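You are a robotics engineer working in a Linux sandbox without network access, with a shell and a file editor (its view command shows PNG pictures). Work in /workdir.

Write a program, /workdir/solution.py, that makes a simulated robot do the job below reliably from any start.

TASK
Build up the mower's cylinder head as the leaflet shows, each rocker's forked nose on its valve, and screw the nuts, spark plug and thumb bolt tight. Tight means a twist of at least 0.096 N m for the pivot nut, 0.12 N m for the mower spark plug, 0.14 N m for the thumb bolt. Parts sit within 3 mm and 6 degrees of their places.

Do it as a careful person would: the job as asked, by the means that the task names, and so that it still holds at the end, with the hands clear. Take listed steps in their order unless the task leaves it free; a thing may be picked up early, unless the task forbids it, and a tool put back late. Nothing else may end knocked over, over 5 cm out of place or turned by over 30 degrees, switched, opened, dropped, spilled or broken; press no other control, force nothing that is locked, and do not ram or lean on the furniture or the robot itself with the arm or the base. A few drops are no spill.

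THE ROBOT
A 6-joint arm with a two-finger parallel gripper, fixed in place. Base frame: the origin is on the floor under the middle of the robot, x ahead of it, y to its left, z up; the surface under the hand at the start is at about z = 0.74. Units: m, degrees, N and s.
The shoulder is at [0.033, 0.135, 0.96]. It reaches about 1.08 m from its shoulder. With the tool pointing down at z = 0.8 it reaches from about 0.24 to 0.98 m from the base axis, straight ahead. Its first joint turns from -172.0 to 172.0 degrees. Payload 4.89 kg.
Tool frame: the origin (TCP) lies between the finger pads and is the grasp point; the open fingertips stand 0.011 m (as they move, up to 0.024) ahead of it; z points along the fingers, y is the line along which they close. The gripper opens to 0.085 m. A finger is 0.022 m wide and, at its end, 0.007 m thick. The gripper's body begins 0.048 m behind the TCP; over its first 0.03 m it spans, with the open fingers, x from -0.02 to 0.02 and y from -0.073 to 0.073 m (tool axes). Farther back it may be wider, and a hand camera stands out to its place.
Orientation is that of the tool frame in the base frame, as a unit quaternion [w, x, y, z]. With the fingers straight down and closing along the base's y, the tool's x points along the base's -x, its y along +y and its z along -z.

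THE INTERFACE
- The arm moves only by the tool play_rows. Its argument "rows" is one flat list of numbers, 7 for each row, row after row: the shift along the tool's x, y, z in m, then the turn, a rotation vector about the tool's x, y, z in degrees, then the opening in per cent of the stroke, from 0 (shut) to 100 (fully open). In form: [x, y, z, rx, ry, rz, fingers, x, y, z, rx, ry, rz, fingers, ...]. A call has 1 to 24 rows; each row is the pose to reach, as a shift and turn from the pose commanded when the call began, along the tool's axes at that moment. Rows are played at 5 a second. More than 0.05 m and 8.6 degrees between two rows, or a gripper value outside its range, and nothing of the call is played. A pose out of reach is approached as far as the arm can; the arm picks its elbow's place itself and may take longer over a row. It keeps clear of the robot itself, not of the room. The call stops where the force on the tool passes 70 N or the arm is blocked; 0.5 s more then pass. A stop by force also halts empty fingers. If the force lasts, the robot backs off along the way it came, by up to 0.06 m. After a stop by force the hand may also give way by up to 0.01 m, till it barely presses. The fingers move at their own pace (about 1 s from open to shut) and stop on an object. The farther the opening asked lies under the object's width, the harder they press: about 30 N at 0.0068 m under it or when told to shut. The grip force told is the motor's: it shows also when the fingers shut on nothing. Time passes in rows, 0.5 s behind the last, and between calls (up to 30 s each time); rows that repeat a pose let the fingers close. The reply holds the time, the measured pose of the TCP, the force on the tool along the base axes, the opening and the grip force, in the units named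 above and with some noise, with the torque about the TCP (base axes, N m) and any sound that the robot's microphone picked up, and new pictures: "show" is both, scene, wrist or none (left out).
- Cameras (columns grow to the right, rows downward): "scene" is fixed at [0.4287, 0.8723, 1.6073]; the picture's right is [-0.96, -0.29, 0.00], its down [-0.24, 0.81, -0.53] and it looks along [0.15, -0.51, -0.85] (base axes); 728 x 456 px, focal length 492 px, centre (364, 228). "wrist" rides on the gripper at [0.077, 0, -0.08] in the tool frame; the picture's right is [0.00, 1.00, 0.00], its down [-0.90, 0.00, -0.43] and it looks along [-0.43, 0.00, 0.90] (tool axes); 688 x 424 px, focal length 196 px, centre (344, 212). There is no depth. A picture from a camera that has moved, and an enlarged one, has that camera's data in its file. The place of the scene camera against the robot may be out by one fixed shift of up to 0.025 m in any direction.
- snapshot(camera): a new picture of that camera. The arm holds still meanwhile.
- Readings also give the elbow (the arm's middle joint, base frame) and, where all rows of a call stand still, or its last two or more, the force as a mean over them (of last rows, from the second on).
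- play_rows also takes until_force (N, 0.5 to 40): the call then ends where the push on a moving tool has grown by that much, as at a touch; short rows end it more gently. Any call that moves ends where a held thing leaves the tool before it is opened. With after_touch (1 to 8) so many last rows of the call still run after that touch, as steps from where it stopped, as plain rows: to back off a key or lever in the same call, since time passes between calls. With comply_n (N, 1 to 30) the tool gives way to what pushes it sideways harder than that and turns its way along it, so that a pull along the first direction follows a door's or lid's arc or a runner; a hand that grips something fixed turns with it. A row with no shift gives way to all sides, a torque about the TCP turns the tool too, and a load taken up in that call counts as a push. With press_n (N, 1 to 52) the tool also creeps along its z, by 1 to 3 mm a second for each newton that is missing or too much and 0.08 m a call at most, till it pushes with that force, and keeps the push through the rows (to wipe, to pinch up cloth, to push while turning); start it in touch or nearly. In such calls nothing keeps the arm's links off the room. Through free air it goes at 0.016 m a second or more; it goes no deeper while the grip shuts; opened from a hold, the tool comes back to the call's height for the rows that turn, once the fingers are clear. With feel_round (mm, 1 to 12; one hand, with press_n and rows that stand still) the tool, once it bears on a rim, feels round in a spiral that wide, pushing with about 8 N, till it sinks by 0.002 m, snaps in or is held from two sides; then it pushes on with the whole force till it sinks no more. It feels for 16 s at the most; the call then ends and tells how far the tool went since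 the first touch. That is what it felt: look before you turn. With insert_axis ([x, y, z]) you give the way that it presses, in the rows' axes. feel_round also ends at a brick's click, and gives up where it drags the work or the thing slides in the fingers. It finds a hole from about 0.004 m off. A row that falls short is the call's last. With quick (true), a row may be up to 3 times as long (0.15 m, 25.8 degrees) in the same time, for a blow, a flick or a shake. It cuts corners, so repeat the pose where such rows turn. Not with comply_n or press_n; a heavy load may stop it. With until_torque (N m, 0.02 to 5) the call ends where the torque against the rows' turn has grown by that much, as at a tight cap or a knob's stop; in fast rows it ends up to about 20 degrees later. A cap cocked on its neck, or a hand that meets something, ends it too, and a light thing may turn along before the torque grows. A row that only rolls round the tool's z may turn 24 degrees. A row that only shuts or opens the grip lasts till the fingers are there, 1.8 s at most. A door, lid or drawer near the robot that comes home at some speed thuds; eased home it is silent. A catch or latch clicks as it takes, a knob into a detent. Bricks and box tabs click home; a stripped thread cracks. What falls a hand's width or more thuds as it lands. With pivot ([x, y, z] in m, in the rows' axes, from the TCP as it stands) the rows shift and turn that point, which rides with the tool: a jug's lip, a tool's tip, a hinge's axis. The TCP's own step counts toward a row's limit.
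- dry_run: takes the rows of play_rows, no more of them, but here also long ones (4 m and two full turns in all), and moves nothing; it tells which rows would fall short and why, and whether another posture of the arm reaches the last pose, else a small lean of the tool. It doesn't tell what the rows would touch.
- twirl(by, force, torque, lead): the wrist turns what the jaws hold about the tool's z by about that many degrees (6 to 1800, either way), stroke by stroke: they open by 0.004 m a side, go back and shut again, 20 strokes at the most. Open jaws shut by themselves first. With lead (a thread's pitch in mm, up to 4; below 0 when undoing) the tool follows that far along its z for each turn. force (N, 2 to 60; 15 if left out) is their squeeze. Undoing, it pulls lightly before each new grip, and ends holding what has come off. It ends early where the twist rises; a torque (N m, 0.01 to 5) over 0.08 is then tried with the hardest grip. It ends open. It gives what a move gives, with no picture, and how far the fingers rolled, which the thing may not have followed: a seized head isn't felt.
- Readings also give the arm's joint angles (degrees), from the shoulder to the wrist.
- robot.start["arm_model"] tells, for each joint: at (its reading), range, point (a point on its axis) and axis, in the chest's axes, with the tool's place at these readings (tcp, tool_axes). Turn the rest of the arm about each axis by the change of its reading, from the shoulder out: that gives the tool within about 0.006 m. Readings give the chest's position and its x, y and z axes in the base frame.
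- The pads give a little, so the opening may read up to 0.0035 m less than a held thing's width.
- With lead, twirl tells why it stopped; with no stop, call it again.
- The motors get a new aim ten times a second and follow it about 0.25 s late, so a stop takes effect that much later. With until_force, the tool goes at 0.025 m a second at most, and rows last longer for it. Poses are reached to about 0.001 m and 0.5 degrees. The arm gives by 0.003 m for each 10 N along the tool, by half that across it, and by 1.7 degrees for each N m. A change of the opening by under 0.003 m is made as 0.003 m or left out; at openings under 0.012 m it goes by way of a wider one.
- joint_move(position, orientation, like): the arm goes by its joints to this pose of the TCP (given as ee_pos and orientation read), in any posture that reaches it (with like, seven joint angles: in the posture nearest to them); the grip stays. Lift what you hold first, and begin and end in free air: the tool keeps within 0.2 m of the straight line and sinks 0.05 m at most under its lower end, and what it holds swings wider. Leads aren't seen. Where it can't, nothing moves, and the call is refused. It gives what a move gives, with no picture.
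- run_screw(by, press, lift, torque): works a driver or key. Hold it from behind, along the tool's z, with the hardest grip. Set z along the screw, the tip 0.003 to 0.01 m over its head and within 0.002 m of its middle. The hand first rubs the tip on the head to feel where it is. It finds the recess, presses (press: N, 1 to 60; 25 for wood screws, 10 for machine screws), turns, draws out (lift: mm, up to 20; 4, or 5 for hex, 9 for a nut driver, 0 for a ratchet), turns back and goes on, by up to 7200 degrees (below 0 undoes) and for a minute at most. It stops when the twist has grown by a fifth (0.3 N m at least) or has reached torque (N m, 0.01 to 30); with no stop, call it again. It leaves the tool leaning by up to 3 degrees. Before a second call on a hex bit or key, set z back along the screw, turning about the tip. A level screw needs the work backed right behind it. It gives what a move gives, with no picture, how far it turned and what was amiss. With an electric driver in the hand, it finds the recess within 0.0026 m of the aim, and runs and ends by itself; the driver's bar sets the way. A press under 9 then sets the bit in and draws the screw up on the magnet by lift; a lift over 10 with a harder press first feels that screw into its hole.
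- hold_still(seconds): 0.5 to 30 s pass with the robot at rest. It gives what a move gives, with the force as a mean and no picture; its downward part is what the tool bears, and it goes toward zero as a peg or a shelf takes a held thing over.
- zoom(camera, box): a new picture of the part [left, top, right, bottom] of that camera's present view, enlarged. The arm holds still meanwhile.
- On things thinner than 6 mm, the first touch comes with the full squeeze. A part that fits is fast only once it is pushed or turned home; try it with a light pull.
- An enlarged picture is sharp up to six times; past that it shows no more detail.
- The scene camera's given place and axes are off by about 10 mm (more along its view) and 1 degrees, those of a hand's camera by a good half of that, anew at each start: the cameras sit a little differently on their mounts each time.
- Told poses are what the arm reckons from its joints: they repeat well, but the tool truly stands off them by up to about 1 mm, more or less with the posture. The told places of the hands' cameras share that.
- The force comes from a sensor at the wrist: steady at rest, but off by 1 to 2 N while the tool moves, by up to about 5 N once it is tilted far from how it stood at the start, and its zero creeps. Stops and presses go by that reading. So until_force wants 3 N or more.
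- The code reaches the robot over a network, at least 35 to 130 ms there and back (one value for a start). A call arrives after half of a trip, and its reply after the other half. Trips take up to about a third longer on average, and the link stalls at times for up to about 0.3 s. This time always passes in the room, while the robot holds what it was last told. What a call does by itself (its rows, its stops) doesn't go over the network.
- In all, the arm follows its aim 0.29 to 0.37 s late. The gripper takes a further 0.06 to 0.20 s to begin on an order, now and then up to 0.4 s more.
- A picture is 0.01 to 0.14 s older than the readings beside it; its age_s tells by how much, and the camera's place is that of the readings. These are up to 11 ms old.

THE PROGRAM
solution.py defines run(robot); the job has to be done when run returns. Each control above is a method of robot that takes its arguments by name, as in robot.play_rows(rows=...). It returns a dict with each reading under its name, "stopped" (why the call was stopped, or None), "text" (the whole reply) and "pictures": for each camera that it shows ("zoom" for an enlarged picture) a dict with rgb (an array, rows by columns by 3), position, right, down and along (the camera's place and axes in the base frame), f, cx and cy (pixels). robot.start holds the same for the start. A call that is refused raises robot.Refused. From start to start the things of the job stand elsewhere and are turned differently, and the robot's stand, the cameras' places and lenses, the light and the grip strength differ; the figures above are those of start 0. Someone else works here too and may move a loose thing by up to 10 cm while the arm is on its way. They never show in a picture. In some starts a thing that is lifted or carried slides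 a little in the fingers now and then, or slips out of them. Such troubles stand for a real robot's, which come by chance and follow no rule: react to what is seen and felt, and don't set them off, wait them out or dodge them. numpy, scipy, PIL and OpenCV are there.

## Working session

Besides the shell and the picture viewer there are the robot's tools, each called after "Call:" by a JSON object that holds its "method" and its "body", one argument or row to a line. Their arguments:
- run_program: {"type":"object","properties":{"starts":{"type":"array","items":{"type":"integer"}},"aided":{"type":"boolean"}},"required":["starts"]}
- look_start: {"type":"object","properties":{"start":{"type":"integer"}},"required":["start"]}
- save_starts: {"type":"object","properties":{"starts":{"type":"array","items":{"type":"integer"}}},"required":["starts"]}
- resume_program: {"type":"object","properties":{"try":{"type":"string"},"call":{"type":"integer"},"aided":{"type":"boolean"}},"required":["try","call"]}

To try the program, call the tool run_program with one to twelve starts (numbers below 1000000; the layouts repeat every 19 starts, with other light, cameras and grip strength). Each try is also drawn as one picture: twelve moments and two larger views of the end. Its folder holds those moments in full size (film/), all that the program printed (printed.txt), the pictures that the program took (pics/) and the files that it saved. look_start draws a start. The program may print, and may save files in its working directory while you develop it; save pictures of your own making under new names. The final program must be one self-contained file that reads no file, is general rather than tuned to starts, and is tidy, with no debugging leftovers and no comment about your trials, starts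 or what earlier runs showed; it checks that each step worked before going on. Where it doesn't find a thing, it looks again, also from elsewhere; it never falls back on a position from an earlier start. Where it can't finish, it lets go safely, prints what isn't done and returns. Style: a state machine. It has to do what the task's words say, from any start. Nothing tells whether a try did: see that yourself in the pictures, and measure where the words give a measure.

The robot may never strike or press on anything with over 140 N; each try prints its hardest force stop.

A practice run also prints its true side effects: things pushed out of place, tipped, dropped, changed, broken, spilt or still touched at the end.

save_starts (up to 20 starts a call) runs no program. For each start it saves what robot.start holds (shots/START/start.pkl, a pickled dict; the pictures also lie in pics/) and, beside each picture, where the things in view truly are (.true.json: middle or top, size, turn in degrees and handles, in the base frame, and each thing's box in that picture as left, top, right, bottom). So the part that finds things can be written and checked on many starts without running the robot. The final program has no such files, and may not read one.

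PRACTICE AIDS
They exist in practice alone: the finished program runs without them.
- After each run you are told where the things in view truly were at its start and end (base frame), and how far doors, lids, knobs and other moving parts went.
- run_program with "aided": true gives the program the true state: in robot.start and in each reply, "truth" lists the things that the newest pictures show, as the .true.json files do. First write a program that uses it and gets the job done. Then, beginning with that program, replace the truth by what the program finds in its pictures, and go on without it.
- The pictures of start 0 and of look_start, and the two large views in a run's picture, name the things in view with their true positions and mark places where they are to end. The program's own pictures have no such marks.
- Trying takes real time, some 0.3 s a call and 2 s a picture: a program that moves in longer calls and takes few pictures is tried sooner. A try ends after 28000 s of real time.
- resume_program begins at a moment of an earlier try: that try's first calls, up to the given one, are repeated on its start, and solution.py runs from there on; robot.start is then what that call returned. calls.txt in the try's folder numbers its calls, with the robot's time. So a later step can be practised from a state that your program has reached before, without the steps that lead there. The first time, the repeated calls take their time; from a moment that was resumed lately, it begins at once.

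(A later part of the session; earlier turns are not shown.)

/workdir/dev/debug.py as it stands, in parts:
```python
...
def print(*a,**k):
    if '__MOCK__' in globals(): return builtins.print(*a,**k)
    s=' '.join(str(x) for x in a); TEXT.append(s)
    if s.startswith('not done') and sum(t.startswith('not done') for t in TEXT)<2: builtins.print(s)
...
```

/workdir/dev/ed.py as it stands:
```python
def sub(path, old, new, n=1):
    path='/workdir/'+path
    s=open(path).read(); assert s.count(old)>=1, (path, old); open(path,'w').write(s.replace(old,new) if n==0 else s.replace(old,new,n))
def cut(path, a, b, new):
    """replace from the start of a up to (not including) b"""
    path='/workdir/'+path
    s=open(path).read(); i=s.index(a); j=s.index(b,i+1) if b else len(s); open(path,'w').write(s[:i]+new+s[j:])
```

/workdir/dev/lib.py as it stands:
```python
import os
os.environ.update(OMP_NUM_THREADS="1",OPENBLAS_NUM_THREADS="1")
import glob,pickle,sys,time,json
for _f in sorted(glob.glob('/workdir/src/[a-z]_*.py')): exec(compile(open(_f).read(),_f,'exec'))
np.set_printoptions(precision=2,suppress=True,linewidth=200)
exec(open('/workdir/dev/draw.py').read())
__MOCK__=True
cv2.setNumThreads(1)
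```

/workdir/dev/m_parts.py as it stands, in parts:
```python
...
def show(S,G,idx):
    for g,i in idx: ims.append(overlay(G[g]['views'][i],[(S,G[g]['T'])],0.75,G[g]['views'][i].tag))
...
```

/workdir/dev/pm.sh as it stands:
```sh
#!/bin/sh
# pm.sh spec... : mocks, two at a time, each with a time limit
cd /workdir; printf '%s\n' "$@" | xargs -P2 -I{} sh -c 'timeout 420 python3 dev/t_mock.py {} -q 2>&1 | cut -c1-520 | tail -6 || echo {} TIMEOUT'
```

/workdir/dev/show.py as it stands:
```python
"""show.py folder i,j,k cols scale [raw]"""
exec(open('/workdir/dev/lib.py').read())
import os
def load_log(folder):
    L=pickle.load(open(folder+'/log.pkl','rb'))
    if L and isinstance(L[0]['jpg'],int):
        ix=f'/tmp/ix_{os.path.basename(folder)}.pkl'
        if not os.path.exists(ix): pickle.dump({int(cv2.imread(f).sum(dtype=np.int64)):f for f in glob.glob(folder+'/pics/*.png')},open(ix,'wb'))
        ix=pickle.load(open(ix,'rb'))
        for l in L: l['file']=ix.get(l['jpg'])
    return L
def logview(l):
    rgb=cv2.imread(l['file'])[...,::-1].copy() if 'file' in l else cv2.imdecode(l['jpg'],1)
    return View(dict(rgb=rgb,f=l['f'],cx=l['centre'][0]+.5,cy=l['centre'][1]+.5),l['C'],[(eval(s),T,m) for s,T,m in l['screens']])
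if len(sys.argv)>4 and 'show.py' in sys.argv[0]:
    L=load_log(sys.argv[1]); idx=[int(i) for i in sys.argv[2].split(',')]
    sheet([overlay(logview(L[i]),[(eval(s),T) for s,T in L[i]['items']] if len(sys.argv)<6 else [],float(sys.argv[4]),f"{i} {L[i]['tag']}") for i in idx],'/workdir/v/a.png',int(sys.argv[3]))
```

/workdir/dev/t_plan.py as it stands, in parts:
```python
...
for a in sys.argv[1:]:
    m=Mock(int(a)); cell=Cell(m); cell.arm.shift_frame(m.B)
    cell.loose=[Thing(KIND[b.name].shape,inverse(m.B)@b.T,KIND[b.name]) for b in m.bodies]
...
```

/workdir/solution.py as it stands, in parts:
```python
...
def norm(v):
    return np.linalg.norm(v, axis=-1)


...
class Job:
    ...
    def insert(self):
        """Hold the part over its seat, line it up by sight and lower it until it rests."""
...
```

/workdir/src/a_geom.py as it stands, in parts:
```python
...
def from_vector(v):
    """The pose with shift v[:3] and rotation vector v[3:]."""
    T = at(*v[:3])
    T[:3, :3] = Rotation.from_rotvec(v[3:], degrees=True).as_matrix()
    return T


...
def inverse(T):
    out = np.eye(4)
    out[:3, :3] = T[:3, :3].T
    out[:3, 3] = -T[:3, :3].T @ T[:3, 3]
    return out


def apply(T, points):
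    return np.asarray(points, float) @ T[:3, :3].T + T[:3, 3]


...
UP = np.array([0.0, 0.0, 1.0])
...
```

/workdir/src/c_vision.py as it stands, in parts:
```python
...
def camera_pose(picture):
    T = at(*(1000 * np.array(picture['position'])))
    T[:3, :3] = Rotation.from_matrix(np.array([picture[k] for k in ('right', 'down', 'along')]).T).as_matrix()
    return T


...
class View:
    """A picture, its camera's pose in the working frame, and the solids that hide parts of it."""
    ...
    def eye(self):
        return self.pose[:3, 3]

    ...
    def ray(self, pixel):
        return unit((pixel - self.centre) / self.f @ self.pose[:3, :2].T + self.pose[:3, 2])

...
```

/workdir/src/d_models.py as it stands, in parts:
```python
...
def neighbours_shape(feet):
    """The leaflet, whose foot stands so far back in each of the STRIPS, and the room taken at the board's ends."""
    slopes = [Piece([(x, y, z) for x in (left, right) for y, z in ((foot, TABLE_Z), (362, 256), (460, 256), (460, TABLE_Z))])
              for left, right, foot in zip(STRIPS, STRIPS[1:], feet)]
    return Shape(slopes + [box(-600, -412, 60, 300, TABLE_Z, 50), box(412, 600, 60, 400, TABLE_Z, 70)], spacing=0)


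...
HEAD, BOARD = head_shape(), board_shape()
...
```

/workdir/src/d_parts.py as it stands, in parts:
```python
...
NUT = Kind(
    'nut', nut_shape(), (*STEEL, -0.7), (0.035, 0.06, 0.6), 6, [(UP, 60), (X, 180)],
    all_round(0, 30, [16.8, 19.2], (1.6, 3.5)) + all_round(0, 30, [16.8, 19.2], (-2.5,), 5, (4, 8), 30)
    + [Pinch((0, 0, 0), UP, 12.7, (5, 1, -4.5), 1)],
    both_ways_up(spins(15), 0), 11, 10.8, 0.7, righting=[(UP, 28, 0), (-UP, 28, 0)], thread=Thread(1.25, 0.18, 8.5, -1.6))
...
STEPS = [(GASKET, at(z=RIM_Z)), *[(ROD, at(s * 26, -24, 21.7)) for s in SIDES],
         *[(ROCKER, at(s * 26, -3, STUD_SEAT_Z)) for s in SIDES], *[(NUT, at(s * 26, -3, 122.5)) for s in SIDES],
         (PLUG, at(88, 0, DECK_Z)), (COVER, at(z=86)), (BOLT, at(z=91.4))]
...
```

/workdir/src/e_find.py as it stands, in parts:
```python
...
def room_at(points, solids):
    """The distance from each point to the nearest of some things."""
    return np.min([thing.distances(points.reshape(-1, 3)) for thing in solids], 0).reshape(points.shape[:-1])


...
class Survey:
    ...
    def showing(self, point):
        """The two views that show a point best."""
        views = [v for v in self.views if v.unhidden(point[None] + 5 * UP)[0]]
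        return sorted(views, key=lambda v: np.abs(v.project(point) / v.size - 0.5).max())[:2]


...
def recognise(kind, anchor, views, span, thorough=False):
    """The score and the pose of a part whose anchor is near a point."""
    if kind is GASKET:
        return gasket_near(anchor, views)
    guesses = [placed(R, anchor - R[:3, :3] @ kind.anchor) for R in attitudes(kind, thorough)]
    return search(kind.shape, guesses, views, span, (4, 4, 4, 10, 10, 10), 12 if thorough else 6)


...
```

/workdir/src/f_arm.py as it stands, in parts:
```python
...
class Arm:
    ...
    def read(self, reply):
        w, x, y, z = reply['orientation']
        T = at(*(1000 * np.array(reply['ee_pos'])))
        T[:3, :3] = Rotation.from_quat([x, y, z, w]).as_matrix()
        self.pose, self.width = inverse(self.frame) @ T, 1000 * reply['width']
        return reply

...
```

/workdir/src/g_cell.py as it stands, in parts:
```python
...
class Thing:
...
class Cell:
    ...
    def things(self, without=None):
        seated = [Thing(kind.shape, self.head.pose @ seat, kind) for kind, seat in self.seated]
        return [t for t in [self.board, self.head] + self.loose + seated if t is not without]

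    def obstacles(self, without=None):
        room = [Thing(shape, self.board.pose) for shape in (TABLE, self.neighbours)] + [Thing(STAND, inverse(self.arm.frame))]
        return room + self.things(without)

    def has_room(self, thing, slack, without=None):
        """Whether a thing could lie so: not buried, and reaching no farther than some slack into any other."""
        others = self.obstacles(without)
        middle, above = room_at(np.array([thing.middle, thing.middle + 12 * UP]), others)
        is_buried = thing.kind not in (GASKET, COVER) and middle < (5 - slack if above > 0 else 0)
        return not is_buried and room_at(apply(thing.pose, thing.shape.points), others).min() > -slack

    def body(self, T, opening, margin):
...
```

View /workdir/v/a.png

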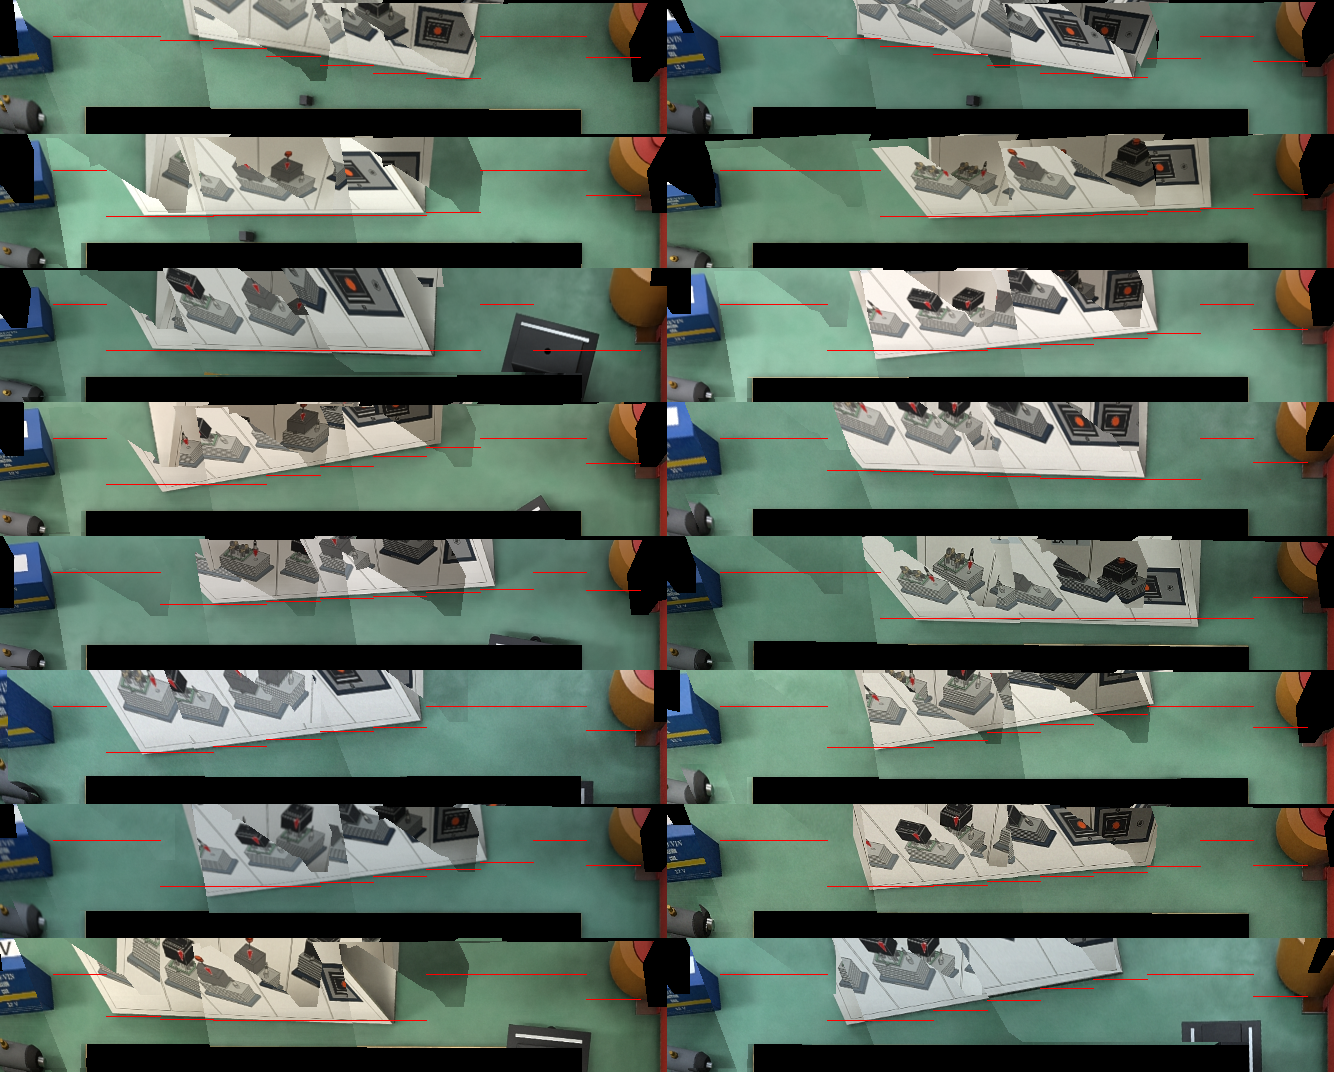

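```bash
cd /workdir; (timeout 550 python3 dev/t_plan.py 0 1 2 3 4 5 6 7 8 9 > /tmp/p1.txt 2>&1 &) ; timeout 550 python3 dev/t_plan.py 10 11 12 13 14 15 16 17 18 > /tmp/p2.txt 2>&1; sleep 5; cat /tmp/p1.txt /tmp/p2.txt | awk '/layout/{L=$2} /NO PLAN|askew|Error|Trace/{print L, $0; next} /pen [3-9]|pen 1[0-9]|board/{print L, $0}' | cut -c1-150
```

```text
0   rocker     direct cost 0.25 pen 0.0 w 17.9 open 32 tcp [-0.  -0.  25.4] pick [0 0] put [0 0] room 2.0 7.2 0.3s
0   rocker     direct cost 0.25 pen 0.0 w 17.9 open 32 tcp [-0.  -0.  25.4] pick [0 0] put [0 0] room 2.0 7.2 0.1s
0   nut        askew [-0.  8. -1.] cost inf pen 2.4 w 12.7 open 27 tcp [-28.5  -0.   -0. ] pick [0 0] put [180   0] room -4.6 -inf 1.0s
0   nut        direct cost 0.00 pen 0.0 w 16.8 open 31 tcp [-0.  -0.  22.3] pick [0 0] put [0 0] room 5.2 5.6 0.1s
0   spark plug direct cost 0.04 pen 0.0 w 24 open 38 tcp [ 0.  -0.  32.9] pick [0 0] put [0 0] room 10.4 4.5 0.3s
0   cover      direct cost 0.08 pen 0.0 w 44 open 58 tcp [ 0.  -0.  75.6] pick [0 0] put [0 0] room 12.0 12.0 0.3s
0   thumb bolt board cost 2.00 pen 1.4 w 27.8 open 42 tcp [-20.9   0.   69.7] pick [-2  0] put [10  0] room 1.0 11.1 2.3s
1   rocker     board cost 20.46 pen 5.4 w 58.3 open 72 tcp [-11.3   3.7  -8.1] pick [-35   0] put [50  0] room 2.5 1.8 0.6s
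1   rocker     direct cost 0.24 pen 0.0 w 17.9 open 32 tcp [-0.  -0.  25.4] pick [0 0] put [0 0] room 2.0 7.2 0.1s
1   nut        board cost 26.02 pen 2.0 w 12.7 open 27 tcp [-19.  -4.   0.] pick [0 0] put [0 0] room 3.5 3.5 0.3s
1   nut        board cost 4.67 pen 1.5 w 19.2 open 33 tcp [-17.7   0.  -13.6] pick [37  0] put [-33   0] room 1.1 1.9 0.4s
1   spark plug direct cost 0.00 pen 0.0 w 24 open 38 tcp [-0.  -0.  32.9] pick [0 0] put [0 0] room 10.4 5.7 0.1s
1   cover      direct cost 0.11 pen 0.0 w 44 open 58 tcp [ 0.  -0.  75.6] pick [0 0] put [0 0] room 12.0 12.0 0.1s
1   thumb bolt board cost 1.70 pen 0.0 w 27.8 open 42 tcp [-15.9   0.   60.5] pick [40  0] put [37  0] room 2.6 4.3 3.6s
2   rocker     direct cost 0.24 pen 0.0 w 17.9 open 32 tcp [-0.  -0.  25.4] pick [0 0] put [0 0] room 2.0 7.2 0.1s
2   rocker     direct cost 0.24 pen 0.0 w 17.9 open 32 tcp [-0.  -0.  25.4] pick [0 0] put [0 0] room 2.0 7.2 0.1s
2   nut        direct cost 0.04 pen 0.0 w 16.8 open 31 tcp [ 0.   0.  22.3] pick [0 0] put [0 0] room 3.2 5.9 0.2s
2   nut        direct cost 0.00 pen 0.0 w 16.8 open 31 tcp [-0.  -0.  22.3] pick [0 0] put [0 0] room 5.2 5.9 0.0s
2   spark plug direct cost 0.00 pen 0.0 w 24 open 38 tcp [-0.  -0.  32.9] pick [0 0] put [0 0] room 10.4 5.7 0.1s
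2   cover      direct cost 0.12 pen 0.0 w 44 open 58 tcp [ 0.  -0.  75.6] pick [0 0] put [0 0] room 12.0 12.0 0.1s
2   thumb bolt direct cost 3.49 pen 0.0 w 27.8 open 42 tcp [-7.  -0.  86.7] pick [57  0] put [-22   0] room 12.0 3.5 0.2s
3   rocker     direct cost 0.25 pen 0.0 w 17.9 open 32 tcp [-0.  -0.  25.4] pick [0 0] put [0 0] room 2.0 7.2 0.2s
3   rocker     direct cost 1.25 pen 0.0 w 17.9 open 32 tcp [-0.  -0.  25.4] pick [ 0 20] put [0 0] room 8.7 7.2 0.1s
3   nut        direct cost 0.00 pen 0.0 w 16.8 open 31 tcp [-0.  -0.  22.3] pick [0 0] put [0 0] room 5.2 5.6 0.1s
3   nut        direct cost 0.00 pen 0.0 w 16.8 open 31 tcp [-0.  -0.  22.3] pick [0 0] put [0 0] room 5.2 5.6 0.0s
3   spark plug direct cost 0.00 pen 0.0 w 24 open 38 tcp [-0.  -0.  32.9] pick [0 0] put [0 0] room 10.4 8.8 0.1s
3   cover      direct cost 0.38 pen 0.0 w 44 open 58 tcp [ 4.7  0.  75. ] pick [15  0] put [15  0] room 12.0 12.0 0.1s
3   thumb bolt board cost 0.04 pen 0.0 w 27.8 open 42 tcp [-18.3  -0.   72.1] pick [9 0] put [-3  0] room 9.0 10.1 0.8s
4   rocker     direct cost 0.24 pen 0.0 w 17.9 open 32 tcp [-0.  -0.  25.4] pick [0 0] put [0 0] room 2.0 7.2 0.1s
4   rocker     direct cost 0.71 pen 0.0 w 17.9 open 32 tcp [-0.   0.  25.4] pick [0 0] put [0 0] room 2.0 7.2 0.1s
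4   nut        direct cost 0.00 pen 0.0 w 16.8 open 31 tcp [-0.  -0.  22.3] pick [0 0] put [0 0] room 5.2 5.6 0.0s
4   nut        board cost 2.50 pen 2.5 w 19.2 open 33 tcp [ 4.  -0.  22.3] pick [0 0] put [0 0] room 5.1 5.1 0.7s
4   spark plug direct cost 0.00 pen 0.0 w 24 open 38 tcp [-0.  -0.  32.9] pick [0 0] put [0 0] room 10.4 5.7 0.1s
4   cover      direct cost 0.10 pen 0.0 w 44 open 58 tcp [ 0.  -0.  75.6] pick [0 0] put [0 0] room 12.0 12.0 0.1s
4   thumb bolt board cost 5.10 pen 5.0 w 5.8 open 20 tcp [-20.8   0.   26.7] pick [4 0] put [2 0] room 2.8 3.3 1.7s
5   rocker     direct cost 0.25 pen 0.0 w 17.9 open 32 tcp [-0.  -0.  25.4] pick [0 0] put [0 0] room 2.0 7.2 0.1s
5   rocker     direct cost 6.36 pen 5.4 w 58.3 open 72 tcp [ 2.4  3.7 24.9] pick [-8  0] put [-8  0] room 0.6 8.1 0.3s
5   nut        direct cost 0.00 pen 0.0 w 16.8 open 31 tcp [-0.  -0.  22.3] pick [0 0] put [0 0] room 3.8 5.6 0.0s
5   nut        direct cost 0.00 pen 0.0 w 16.8 open 31 tcp [-0.  -0.  22.3] pick [0 0] put [0 0] room 5.2 5.6 0.0s
5   spark plug direct cost 0.04 pen 0.0 w 24 open 38 tcp [-0.  -0.  32.9] pick [0 0] put [0 0] room 10.4 4.5 0.1s
5   cover      direct cost 0.09 pen 0.0 w 44 open 58 tcp [ 0.  -0.  75.6] pick [0 0] put [0 0] room 12.0 12.0 0.1s
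5   thumb bolt direct cost 2.71 pen 0.0 w 27.8 open 42 tcp [-4.8 -0.  87.5] pick [54  0] put [-15   0] room 12.0 4.6 0.1s
6   rocker     direct cost 0.24 pen 0.0 w 17.9 open 32 tcp [-0.  -0.  25.4] pick [0 0] put [0 0] room 2.0 7.2 0.1s
6   rocker     direct cost 0.24 pen 0.0 w 17.9 open 32 tcp [-0.  -0.  25.4] pick [0 0] put [0 0] room 2.0 7.2 0.1s
6   nut        direct cost 0.00 pen 0.0 w 16.8 open 31 tcp [-0.  -0.  22.3] pick [0 0] put [0 0] room 5.2 5.6 0.0s
6   nut        direct cost 0.00 pen 0.0 w 16.8 open 31 tcp [-0.  -0.  22.3] pick [0 0] put [0 0] room 5.2 5.6 0.0s
6   spark plug direct cost 0.00 pen 0.0 w 24 open 38 tcp [-0.  -0.  32.9] pick [0 0] put [0 0] room 10.4 5.7 0.1s
6   cover      direct cost 0.10 pen 0.0 w 44 open 58 tcp [ 0.  -0.  75.6] pick [0 0] put [0 0] room 12.0 12.0 0.1s
6   thumb bolt direct cost 3.34 pen 0.0 w 27.8 open 42 tcp [-4.8 -0.  87.5] pick [64  0] put [-15   0] room 3.1 4.6 0.2s
direct   rocker     direct cost 0.24 pen 0.0 w 17.9 open 32 tcp [-0.  -0.  25.4] pick [0 0] put [0 0] room 2.0 7.2 0.3s
direct   rocker     direct cost 0.24 pen 0.0 w 17.9 open 32 tcp [-0.  -0.  25.4] pick [0 0] put [0 0] room 2.0 7.2 0.1s
direct   nut        board cost 0.06 pen 0.0 w 16.8 open 31 tcp [ 2.5  1.5 22.1] pick [7 0] put [5 0] room 3.7 4.5 0.5s
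direct   nut        board cost 3.62 pen 1.0 w 16.8 open 31 tcp [ 0.  13.  18.6] pick [45  0] put [35  0] room 0.5 2.9 0.8s
direct   spark plug direct cost 0.00 pen 0.0 w 24 open 38 tcp [-0.  -0.  32.9] pick [0 0] put [0 0] room 10.4 5.7 0.3s
direct   cover      direct cost 0.11 pen 0.0 w 44 open 58 tcp [ 0.  -0.  75.6] pick [0 0] put [0 0] room 12.0 12.0 0.3s
direct   thumb bolt direct cost 5.01 pen 1.0 w 27.8 open 42 tcp [-15.5   0.   80.4] pick [-10   0] put [68  0] room 12.0 3.5 1.2s
11   rocker     direct cost 1.00 pen 0.0 w 17.9 open 32 tcp [-0.  -0.  25.4] pick [ 0 18] put [0 0] room 5.4 7.2 0.1s
11   rocker     direct cost 0.24 pen 0.0 w 17.9 open 32 tcp [-0.  -0.  25.4] pick [0 0] put [0 0] room 2.0 7.2 0.1s
11   nut        direct cost 0.00 pen 0.0 w 16.8 open 31 tcp [-0.  -0.  22.3] pick [0 0] put [0 0] room 5.2 5.6 0.0s
11   nut        direct cost 0.00 pen 0.0 w 16.8 open 31 tcp [-0.  -0.  22.3] pick [0 0] put [0 0] room 5.2 5.6 0.0s
11   spark plug direct cost 0.04 pen 0.0 w 24 open 38 tcp [-0.  -0.  32.9] pick [0 0] put [0 0] room 10.4 4.5 0.1s
11   cover      direct cost 0.09 pen 0.0 w 44 open 58 tcp [-0.  -0.  75.6] pick [0 0] put [0 0] room 12.0 12.0 0.0s
11   thumb bolt board cost 4.05 pen 4.0 w 5.8 open 20 tcp [-19.8   0.   46.6] pick [4 0] put [2 0] room 5.7 5.8 3.1s
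12   rocker     direct cost 0.24 pen 0.0 w 17.9 open 32 tcp [-0.  -0.  25.4] pick [0 0] put [0 0] room 2.0 7.2 0.1s
12   rocker     direct cost 0.24 pen 0.0 w 17.9 open 32 tcp [-0.  -0.  25.4] pick [0 0] put [0 0] room 2.0 7.2 0.1s
12   nut        board cost 3.86 pen 1.5 w 19.2 open 33 tcp [-13.6   0.  -17.7] pick [52  0] put [-23   0] room 3.6 3.0 0.1s
12   nut        direct cost 0.00 pen 0.0 w 16.8 open 31 tcp [-0.  -0.  22.3] pick [0 0] put [0 0] room 5.2 5.6 0.0s
12   spark plug direct cost 0.00 pen 0.0 w 24 open 38 tcp [-0.  -0.  32.9] pick [0 0] put [0 0] room 10.4 5.7 0.1s
12   cover      direct cost 0.10 pen 0.0 w 44 open 58 tcp [ 0.  -0.  75.6] pick [0 0] put [0 0] room 12.0 12.0 0.1s
12   thumb bolt direct cost 5.13 pen 1.0 w 27.8 open 42 tcp [-15.5   0.   80.4] pick [-12   0] put [68  0] room 8.1 3.5 0.9s
13   rocker     direct cost 0.24 pen 0.0 w 17.9 open 32 tcp [-0.  -0.  25.4] pick [0 0] put [0 0] room 2.0 7.2 0.1s
13   rocker     direct cost 0.77 pen 0.0 w 17.9 open 32 tcp [ 0.   2.7 25.2] pick [7 0] put [7 0] room 0.6 6.5 0.2s
13   nut        direct cost 0.00 pen 0.0 w 16.8 open 31 tcp [-0.  -0.  22.3] pick [0 0] put [0 0] room 5.2 5.6 0.0s
13   nut        board cost 5.89 pen 1.5 w 19.2 open 26 tcp [-19.3  -0.   11.1] pick [30  0] put [-38   0] room 0.8 1.4 1.0s
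13   spark plug direct cost 0.00 pen 0.0 w 24 open 38 tcp [-0.  -0.  32.9] pick [0 0] put [0 0] room 10.4 5.7 0.1s
13   cover      direct cost 0.11 pen 0.0 w 44 open 58 tcp [ 0.  -0.  75.6] pick [0 0] put [0 0] room 12.0 12.0 0.1s
13   thumb bolt direct cost 5.50 pen 0.0 w 27.8 open 42 tcp [-11.2  -0.   84.3] pick [52  0] put [-38   0] room 3.0 1.5 1.3s
14   rocker     direct cost 0.24 pen 0.0 w 17.9 open 32 tcp [-0.  -0.  25.4] pick [0 0] put [0 0] room 2.0 7.2 0.1s
14   rocker     direct cost 0.24 pen 0.0 w 17.9 open 32 tcp [-0.  -0.  25.4] pick [0 0] put [0 0] room 2.0 7.2 0.1s
14   nut        board cost 0.06 pen 0.0 w 16.8 open 31 tcp [ 0.   2.9 22.1] pick [7 0] put [5 0] room 3.7 4.5 0.1s
14   nut        direct cost 0.00 pen 0.0 w 16.8 open 31 tcp [-0.  -0.  22.3] pick [0 0] put [0 0] room 5.2 5.6 0.0s
14   spark plug direct cost 0.00 pen 0.0 w 24 open 38 tcp [-0.  -0.  32.9] pick [0 0] put [0 0] room 10.4 5.7 0.1s
14   cover      direct cost 0.09 pen 0.0 w 44 open 58 tcp [ 0.  -0.  75.6] pick [0 0] put [0 0] room 12.0 12.0 0.1s
14   thumb bolt direct cost 3.34 pen 0.0 w 27.8 open 42 tcp [-4.8 -0.  87.5] pick [64  0] put [-15   0] room 3.1 4.6 0.1s
15   rocker     direct cost 0.25 pen 0.0 w 17.9 open 32 tcp [-0.  -0.  25.4] pick [0 0] put [0 0] room 2.0 7.2 0.1s
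15   rocker     direct cost 2.76 pen 1.7 w 17.9 open 32 tcp [ 0.   4.7 26.9] pick [22  0] put [22  0] room 1.0 6.9 0.1s
15   nut        board cost 4.67 pen 1.5 w 19.2 open 33 tcp [-17.7  -0.   13.6] pick [37  0] put [-33   0] room 1.1 1.9 0.2s
15   nut        board cost 0.06 pen 0.0 w 16.8 open 31 tcp [ 0.   2.9 22.1] pick [7 0] put [5 0] room 3.7 4.5 0.1s
15   spark plug direct cost 0.04 pen 0.0 w 24 open 38 tcp [-0.  -0.  32.9] pick [0 0] put [0 0] room 10.4 4.5 0.1s
15   cover      direct cost 0.08 pen 0.0 w 44 open 58 tcp [ 0.  -0.  75.6] pick [0 0] put [0 0] room 12.0 12.0 0.1s
15   thumb bolt direct cost 5.83 pen 1.0 w 27.8 open 42 tcp [-15.5   0.   80.4] pick [-25   0] put [68  0] room 4.6 3.5 0.8s
16   rocker     direct cost 1.84 pen 0.7 w 17.9 open 32 tcp [-0.  -5.7 26.3] pick [-15   0] put [-15   0] room 0.8 6.7 0.5s
16   rocker     direct cost 0.24 pen 0.0 w 17.9 open 32 tcp [-0.  -0.  25.4] pick [0 0] put [0 0] room 2.0 7.2 0.1s
16   nut        direct cost 0.00 pen 0.0 w 16.8 open 31 tcp [-0.  -0.  22.3] pick [0 0] put [0 0] room 5.2 5.6 0.0s
16   nut        board cost 4.67 pen 1.5 w 19.2 open 33 tcp [-17.7   0.  -13.6] pick [37  0] put [-33   0] room 1.1 1.9 0.4s
16   spark plug direct cost 0.04 pen 0.0 w 24 open 38 tcp [-0.  -0.  32.9] pick [0 0] put [0 0] room 10.4 4.5 0.1s
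16   cover      direct cost 0.09 pen 0.0 w 44 open 58 tcp [ 0.  -0.  75.6] pick [0 0] put [0 0] room 12.0 12.0 0.1s
16   thumb bolt direct cost 5.59 pen 0.0 w 27.8 open 42 tcp [-11.2  -0.   84.3] pick [55  0] put [-38   0] room 3.1 1.5 1.2s
17   rocker     direct cost 0.66 pen 0.0 w 17.9 open 32 tcp [-0.   0.  25.4] pick [0 0] put [0 0] room 2.0 7.2 0.1s
17   rocker     direct cost 0.24 pen 0.0 w 17.9 open 32 tcp [-0.  -0.  25.4] pick [0 0] put [0 0] room 2.0 7.2 0.1s
17   nut        direct cost 0.00 pen 0.0 w 16.8 open 31 tcp [-0.  -0.  22.3] pick [0 0] put [0 0] room 5.2 5.6 0.1s
17   nut        direct cost 0.00 pen 0.0 w 16.8 open 31 tcp [-0.  -0.  22.3] pick [0 0] put [0 0] room 5.2 5.6 0.0s
17   spark plug direct cost 0.04 pen 0.0 w 24 open 38 tcp [-0.  -0.  32.9] pick [0 0] put [0 0] room 8.4 4.5 0.1s
17   cover      direct cost 0.09 pen 0.0 w 44 open 58 tcp [ 0.  -0.  75.6] pick [0 0] put [0 0] room 12.0 12.0 0.0s
17   thumb bolt board cost 0.88 pen 0.0 w 27.8 open 42 tcp [-18.3   0.   67.3] pick [19  0] put [17  0] room 1.0 7.4 1.7s
18   rocker     direct cost 0.25 pen 0.0 w 17.9 open 32 tcp [-0.  -0.  25.4] pick [0 0] put [0 0] room 2.0 7.2 0.1s
18   rocker     direct cost 0.24 pen 0.0 w 17.9 open 32 tcp [-0.  -0.  25.4] pick [0 0] put [0 0] room 2.0 7.2 0.1s
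18   nut        board cost 26.00 pen 2.0 w 12.7 open 27 tcp [-19.  -4.  -0.] pick [0 0] put [0 0] room 3.9 3.5 0.7s
18   nut        direct cost 0.00 pen 0.0 w 16.8 open 31 tcp [-0.  -0.  22.3] pick [0 0] put [0 0] room 5.2 5.6 0.0s
18   spark plug direct cost 0.04 pen 0.0 w 24 open 38 tcp [-0.  -0.  32.9] pick [0 0] put [0 0] room 10.4 4.5 0.1s
18   cover      direct cost 0.09 pen 0.0 w 44 open 58 tcp [ 0.  -0.  75.6] pick [0 0] put [0 0] room 12.0 12.0 0.1s
18   thumb bolt board cost 2.34 pen 1.4 w 27.8 open 42 tcp [-20.7   0.   67. ] pick [19  0] put [17  0] room 1.2 9.8 1.7s
```

```bash
cd /workdir; sed -i 's/cell.arm.shift_frame(m.B)$/cell.arm.shift_frame(m.B); cell.neighbours=neighbours_shape(eval(os.environ.get("FEET","[176]*12")))/' dev/t_plan.py; FEET="[246,246,240,228,216,202,190,182,246,246,214]" timeout 200 python3 dev/t_plan.py 0 | grep nut
cat > /tmp/t_false.py <<'EOF'
exec(open('/workdir/dev/show.py').read())
L=load_log('/workdir/runs/021_start209')
def load(n):
    f=f'/workdir/runs/020_start209/pics/{n:03d}_zoom'; j=json.load(open(f+'.json')); j['rgb']=cv2.imread(f+'.png')[...,::-1].copy(); return j
l=L[1]; j=json.load(open(l['file'][:-4]+'.json')); err=from_vector(np.array([-0.27,9.65,-4.79,0.15,-0.21,-0.21]))
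F=camera_pose(j)@err@inverse(l['C']); H=[T for s,T,m in l['screens'] if s=='HEAD'][0]; B=[T for s,T,m in l['screens'] if s=='BOARD'][0]
class C(Cell):
    def __init__(s):
        s.board,s.head=Thing(BOARD,B),Thing(HEAD,H); s.loose=[]; s.seated=STEPS[:6]; s.neighbours=neighbours_shape([176]*12); s.arm=type('A',(),dict(frame=F))
c=C()
for pair in((843,845),(886,889),(777,779),(558,560),(1071,1073),(594,596)):
    views=[View(load(n),inverse(F)@camera_pose(load(n))@err,[(t.shape,t.pose,.3) for t in c.things()]) for n in pair]
    A=[np.eye(3)-np.outer(r,r) for r in [v.ray(v.size/2) for v in views]]; p=np.linalg.solve(sum(A),sum(a@v.eye for a,v in zip(A,views)))
    for span,th in((14,0),(32,0),(14,1)):
        s,T=recognise(NUT,p,views,span,th); t=Thing(NUT.shape,T,NUT)
        print(pair,round(s,2),apply(inverse(H),t.middle),room_at(np.array([t.middle,t.middle+12*UP]),c.obstacles()),c.has_room(t,5+9*(s>.6)),[len(v.showing(NUT.shape,T)) for v in views])
EOF
timeout 300 python3 /tmp/t_false.py
```

```text
  nut        board cost 26.73 pen 2.5 w 19.2 open 33 tcp [-20.5  -0.    9.6] pick [15  0] put [15  0] room 3.8 3.3 0.7s
  nut        direct cost 0.00 pen 0.0 w 16.8 open 31 tcp [-0.  -0.  22.3] pick [0 0] put [0 0] room 5.2 5.6 0.1s
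(843, 845) 0.47 [26.93 27.38 76.63] [-1.13 -5.42] False [35, 7]
(843, 845) 0.22 [ 25.73  25.15 107.44] [-1.01  3.84] False [73, 41]
(843, 845) 0.46 [28.5  28.52 70.71] [-4.79 -3.77] False [9, 0]
(886, 889) 0.28 [-26.38  -2.92 100.14] [-5.38 -4.01] False [62, 46]
(886, 889) 0.67 [-25.95  -3.12 122.76] [-6.07  5.93] True [113, 100]
(886, 889) 0.27 [-24.94 -17.92 110.2 ] [-0.5  3.6] False [92, 77]
(777, 779) 0.41 [ 35.   -14.78  80.39] [2.39 8.02] True [42, 10]
(777, 779) 0.21 [ 12.24 -24.62 112.97] [9.11 9.37] True [117, 126]
(777, 779) 0.27 [ 19.49 -18.32 100.25] [5.62 1.03] True [75, 57]
(558, 560) 0.43 [-27.52  18.63  70.76] [-4.74 -3.4 ] False [19, 0]
(558, 560) 0.27 [-20.11   9.77  94.42] [6.28 3.28] True [17, 41]
(558, 560) 0.46 [-23.29  16.97 105.67] [1.77 2.07] True [18, 21]
(1071, 1073) 0.4 [-24.27  25.85  96.02] [-4.68 -0.43] False [0, 61]
(1071, 1073) 0.58 [-25.85  -3.93 121.81] [-5.64  4.98] False [44, 22]
(1071, 1073) 0.35 [-24.32  22.15 104.59] [-0.57  0.99] False [6, 46]
(594, 596) 0.26 [ 34.88 -16.86  96.59] [8.41 3.13] True [120, 92]
(594, 596) 0.29 [ 48.93 -24.02 106.01] [12. 12.] True [136, 117]
(594, 596) 0.3 [ 37.86 -14.64 107.75] [5.78 5.76] True [109, 108]
```

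```bash
cd /workdir; cat > /tmp/e4.py <<'EOF'
import sys; sys.path.insert(0,'/workdir/dev')
from ed import *
sub('src/g_cell.py','''        """Whether a thing could lie so: not buried, and reaching no farther than some slack into any other."""''',
'''        """Whether a thing could lie so: not buried, not a known one, and within some slack clear of all others."""''')
sub('src/g_cell.py','''        return not is_buried and room_at(apply(thing.pose, thing.shape.points), others).min() > -slack
''','''        is_known = any(t.kind is thing.kind and norm(t.middle - thing.middle) < 6 for t in others)
        return not (is_buried or is_known) and room_at(apply(thing.pose, thing.shape.points), others).min() > -slack
''')
EOF
python3 /tmp/e4.py; timeout 550 sh dev/pm.sh 0:1 3:2 2>&1 | tail; python3 mkfinal.py; cp solution.py dev/final_v2.py
```

```text
0:1 ok [] 115s calls 330 pics 115 [] ['COLLISION bolt-board -2.0']
3:2 ok [] 122s calls 306 pics 112 [] []
unused: []
long lines: []
2112 lines
```

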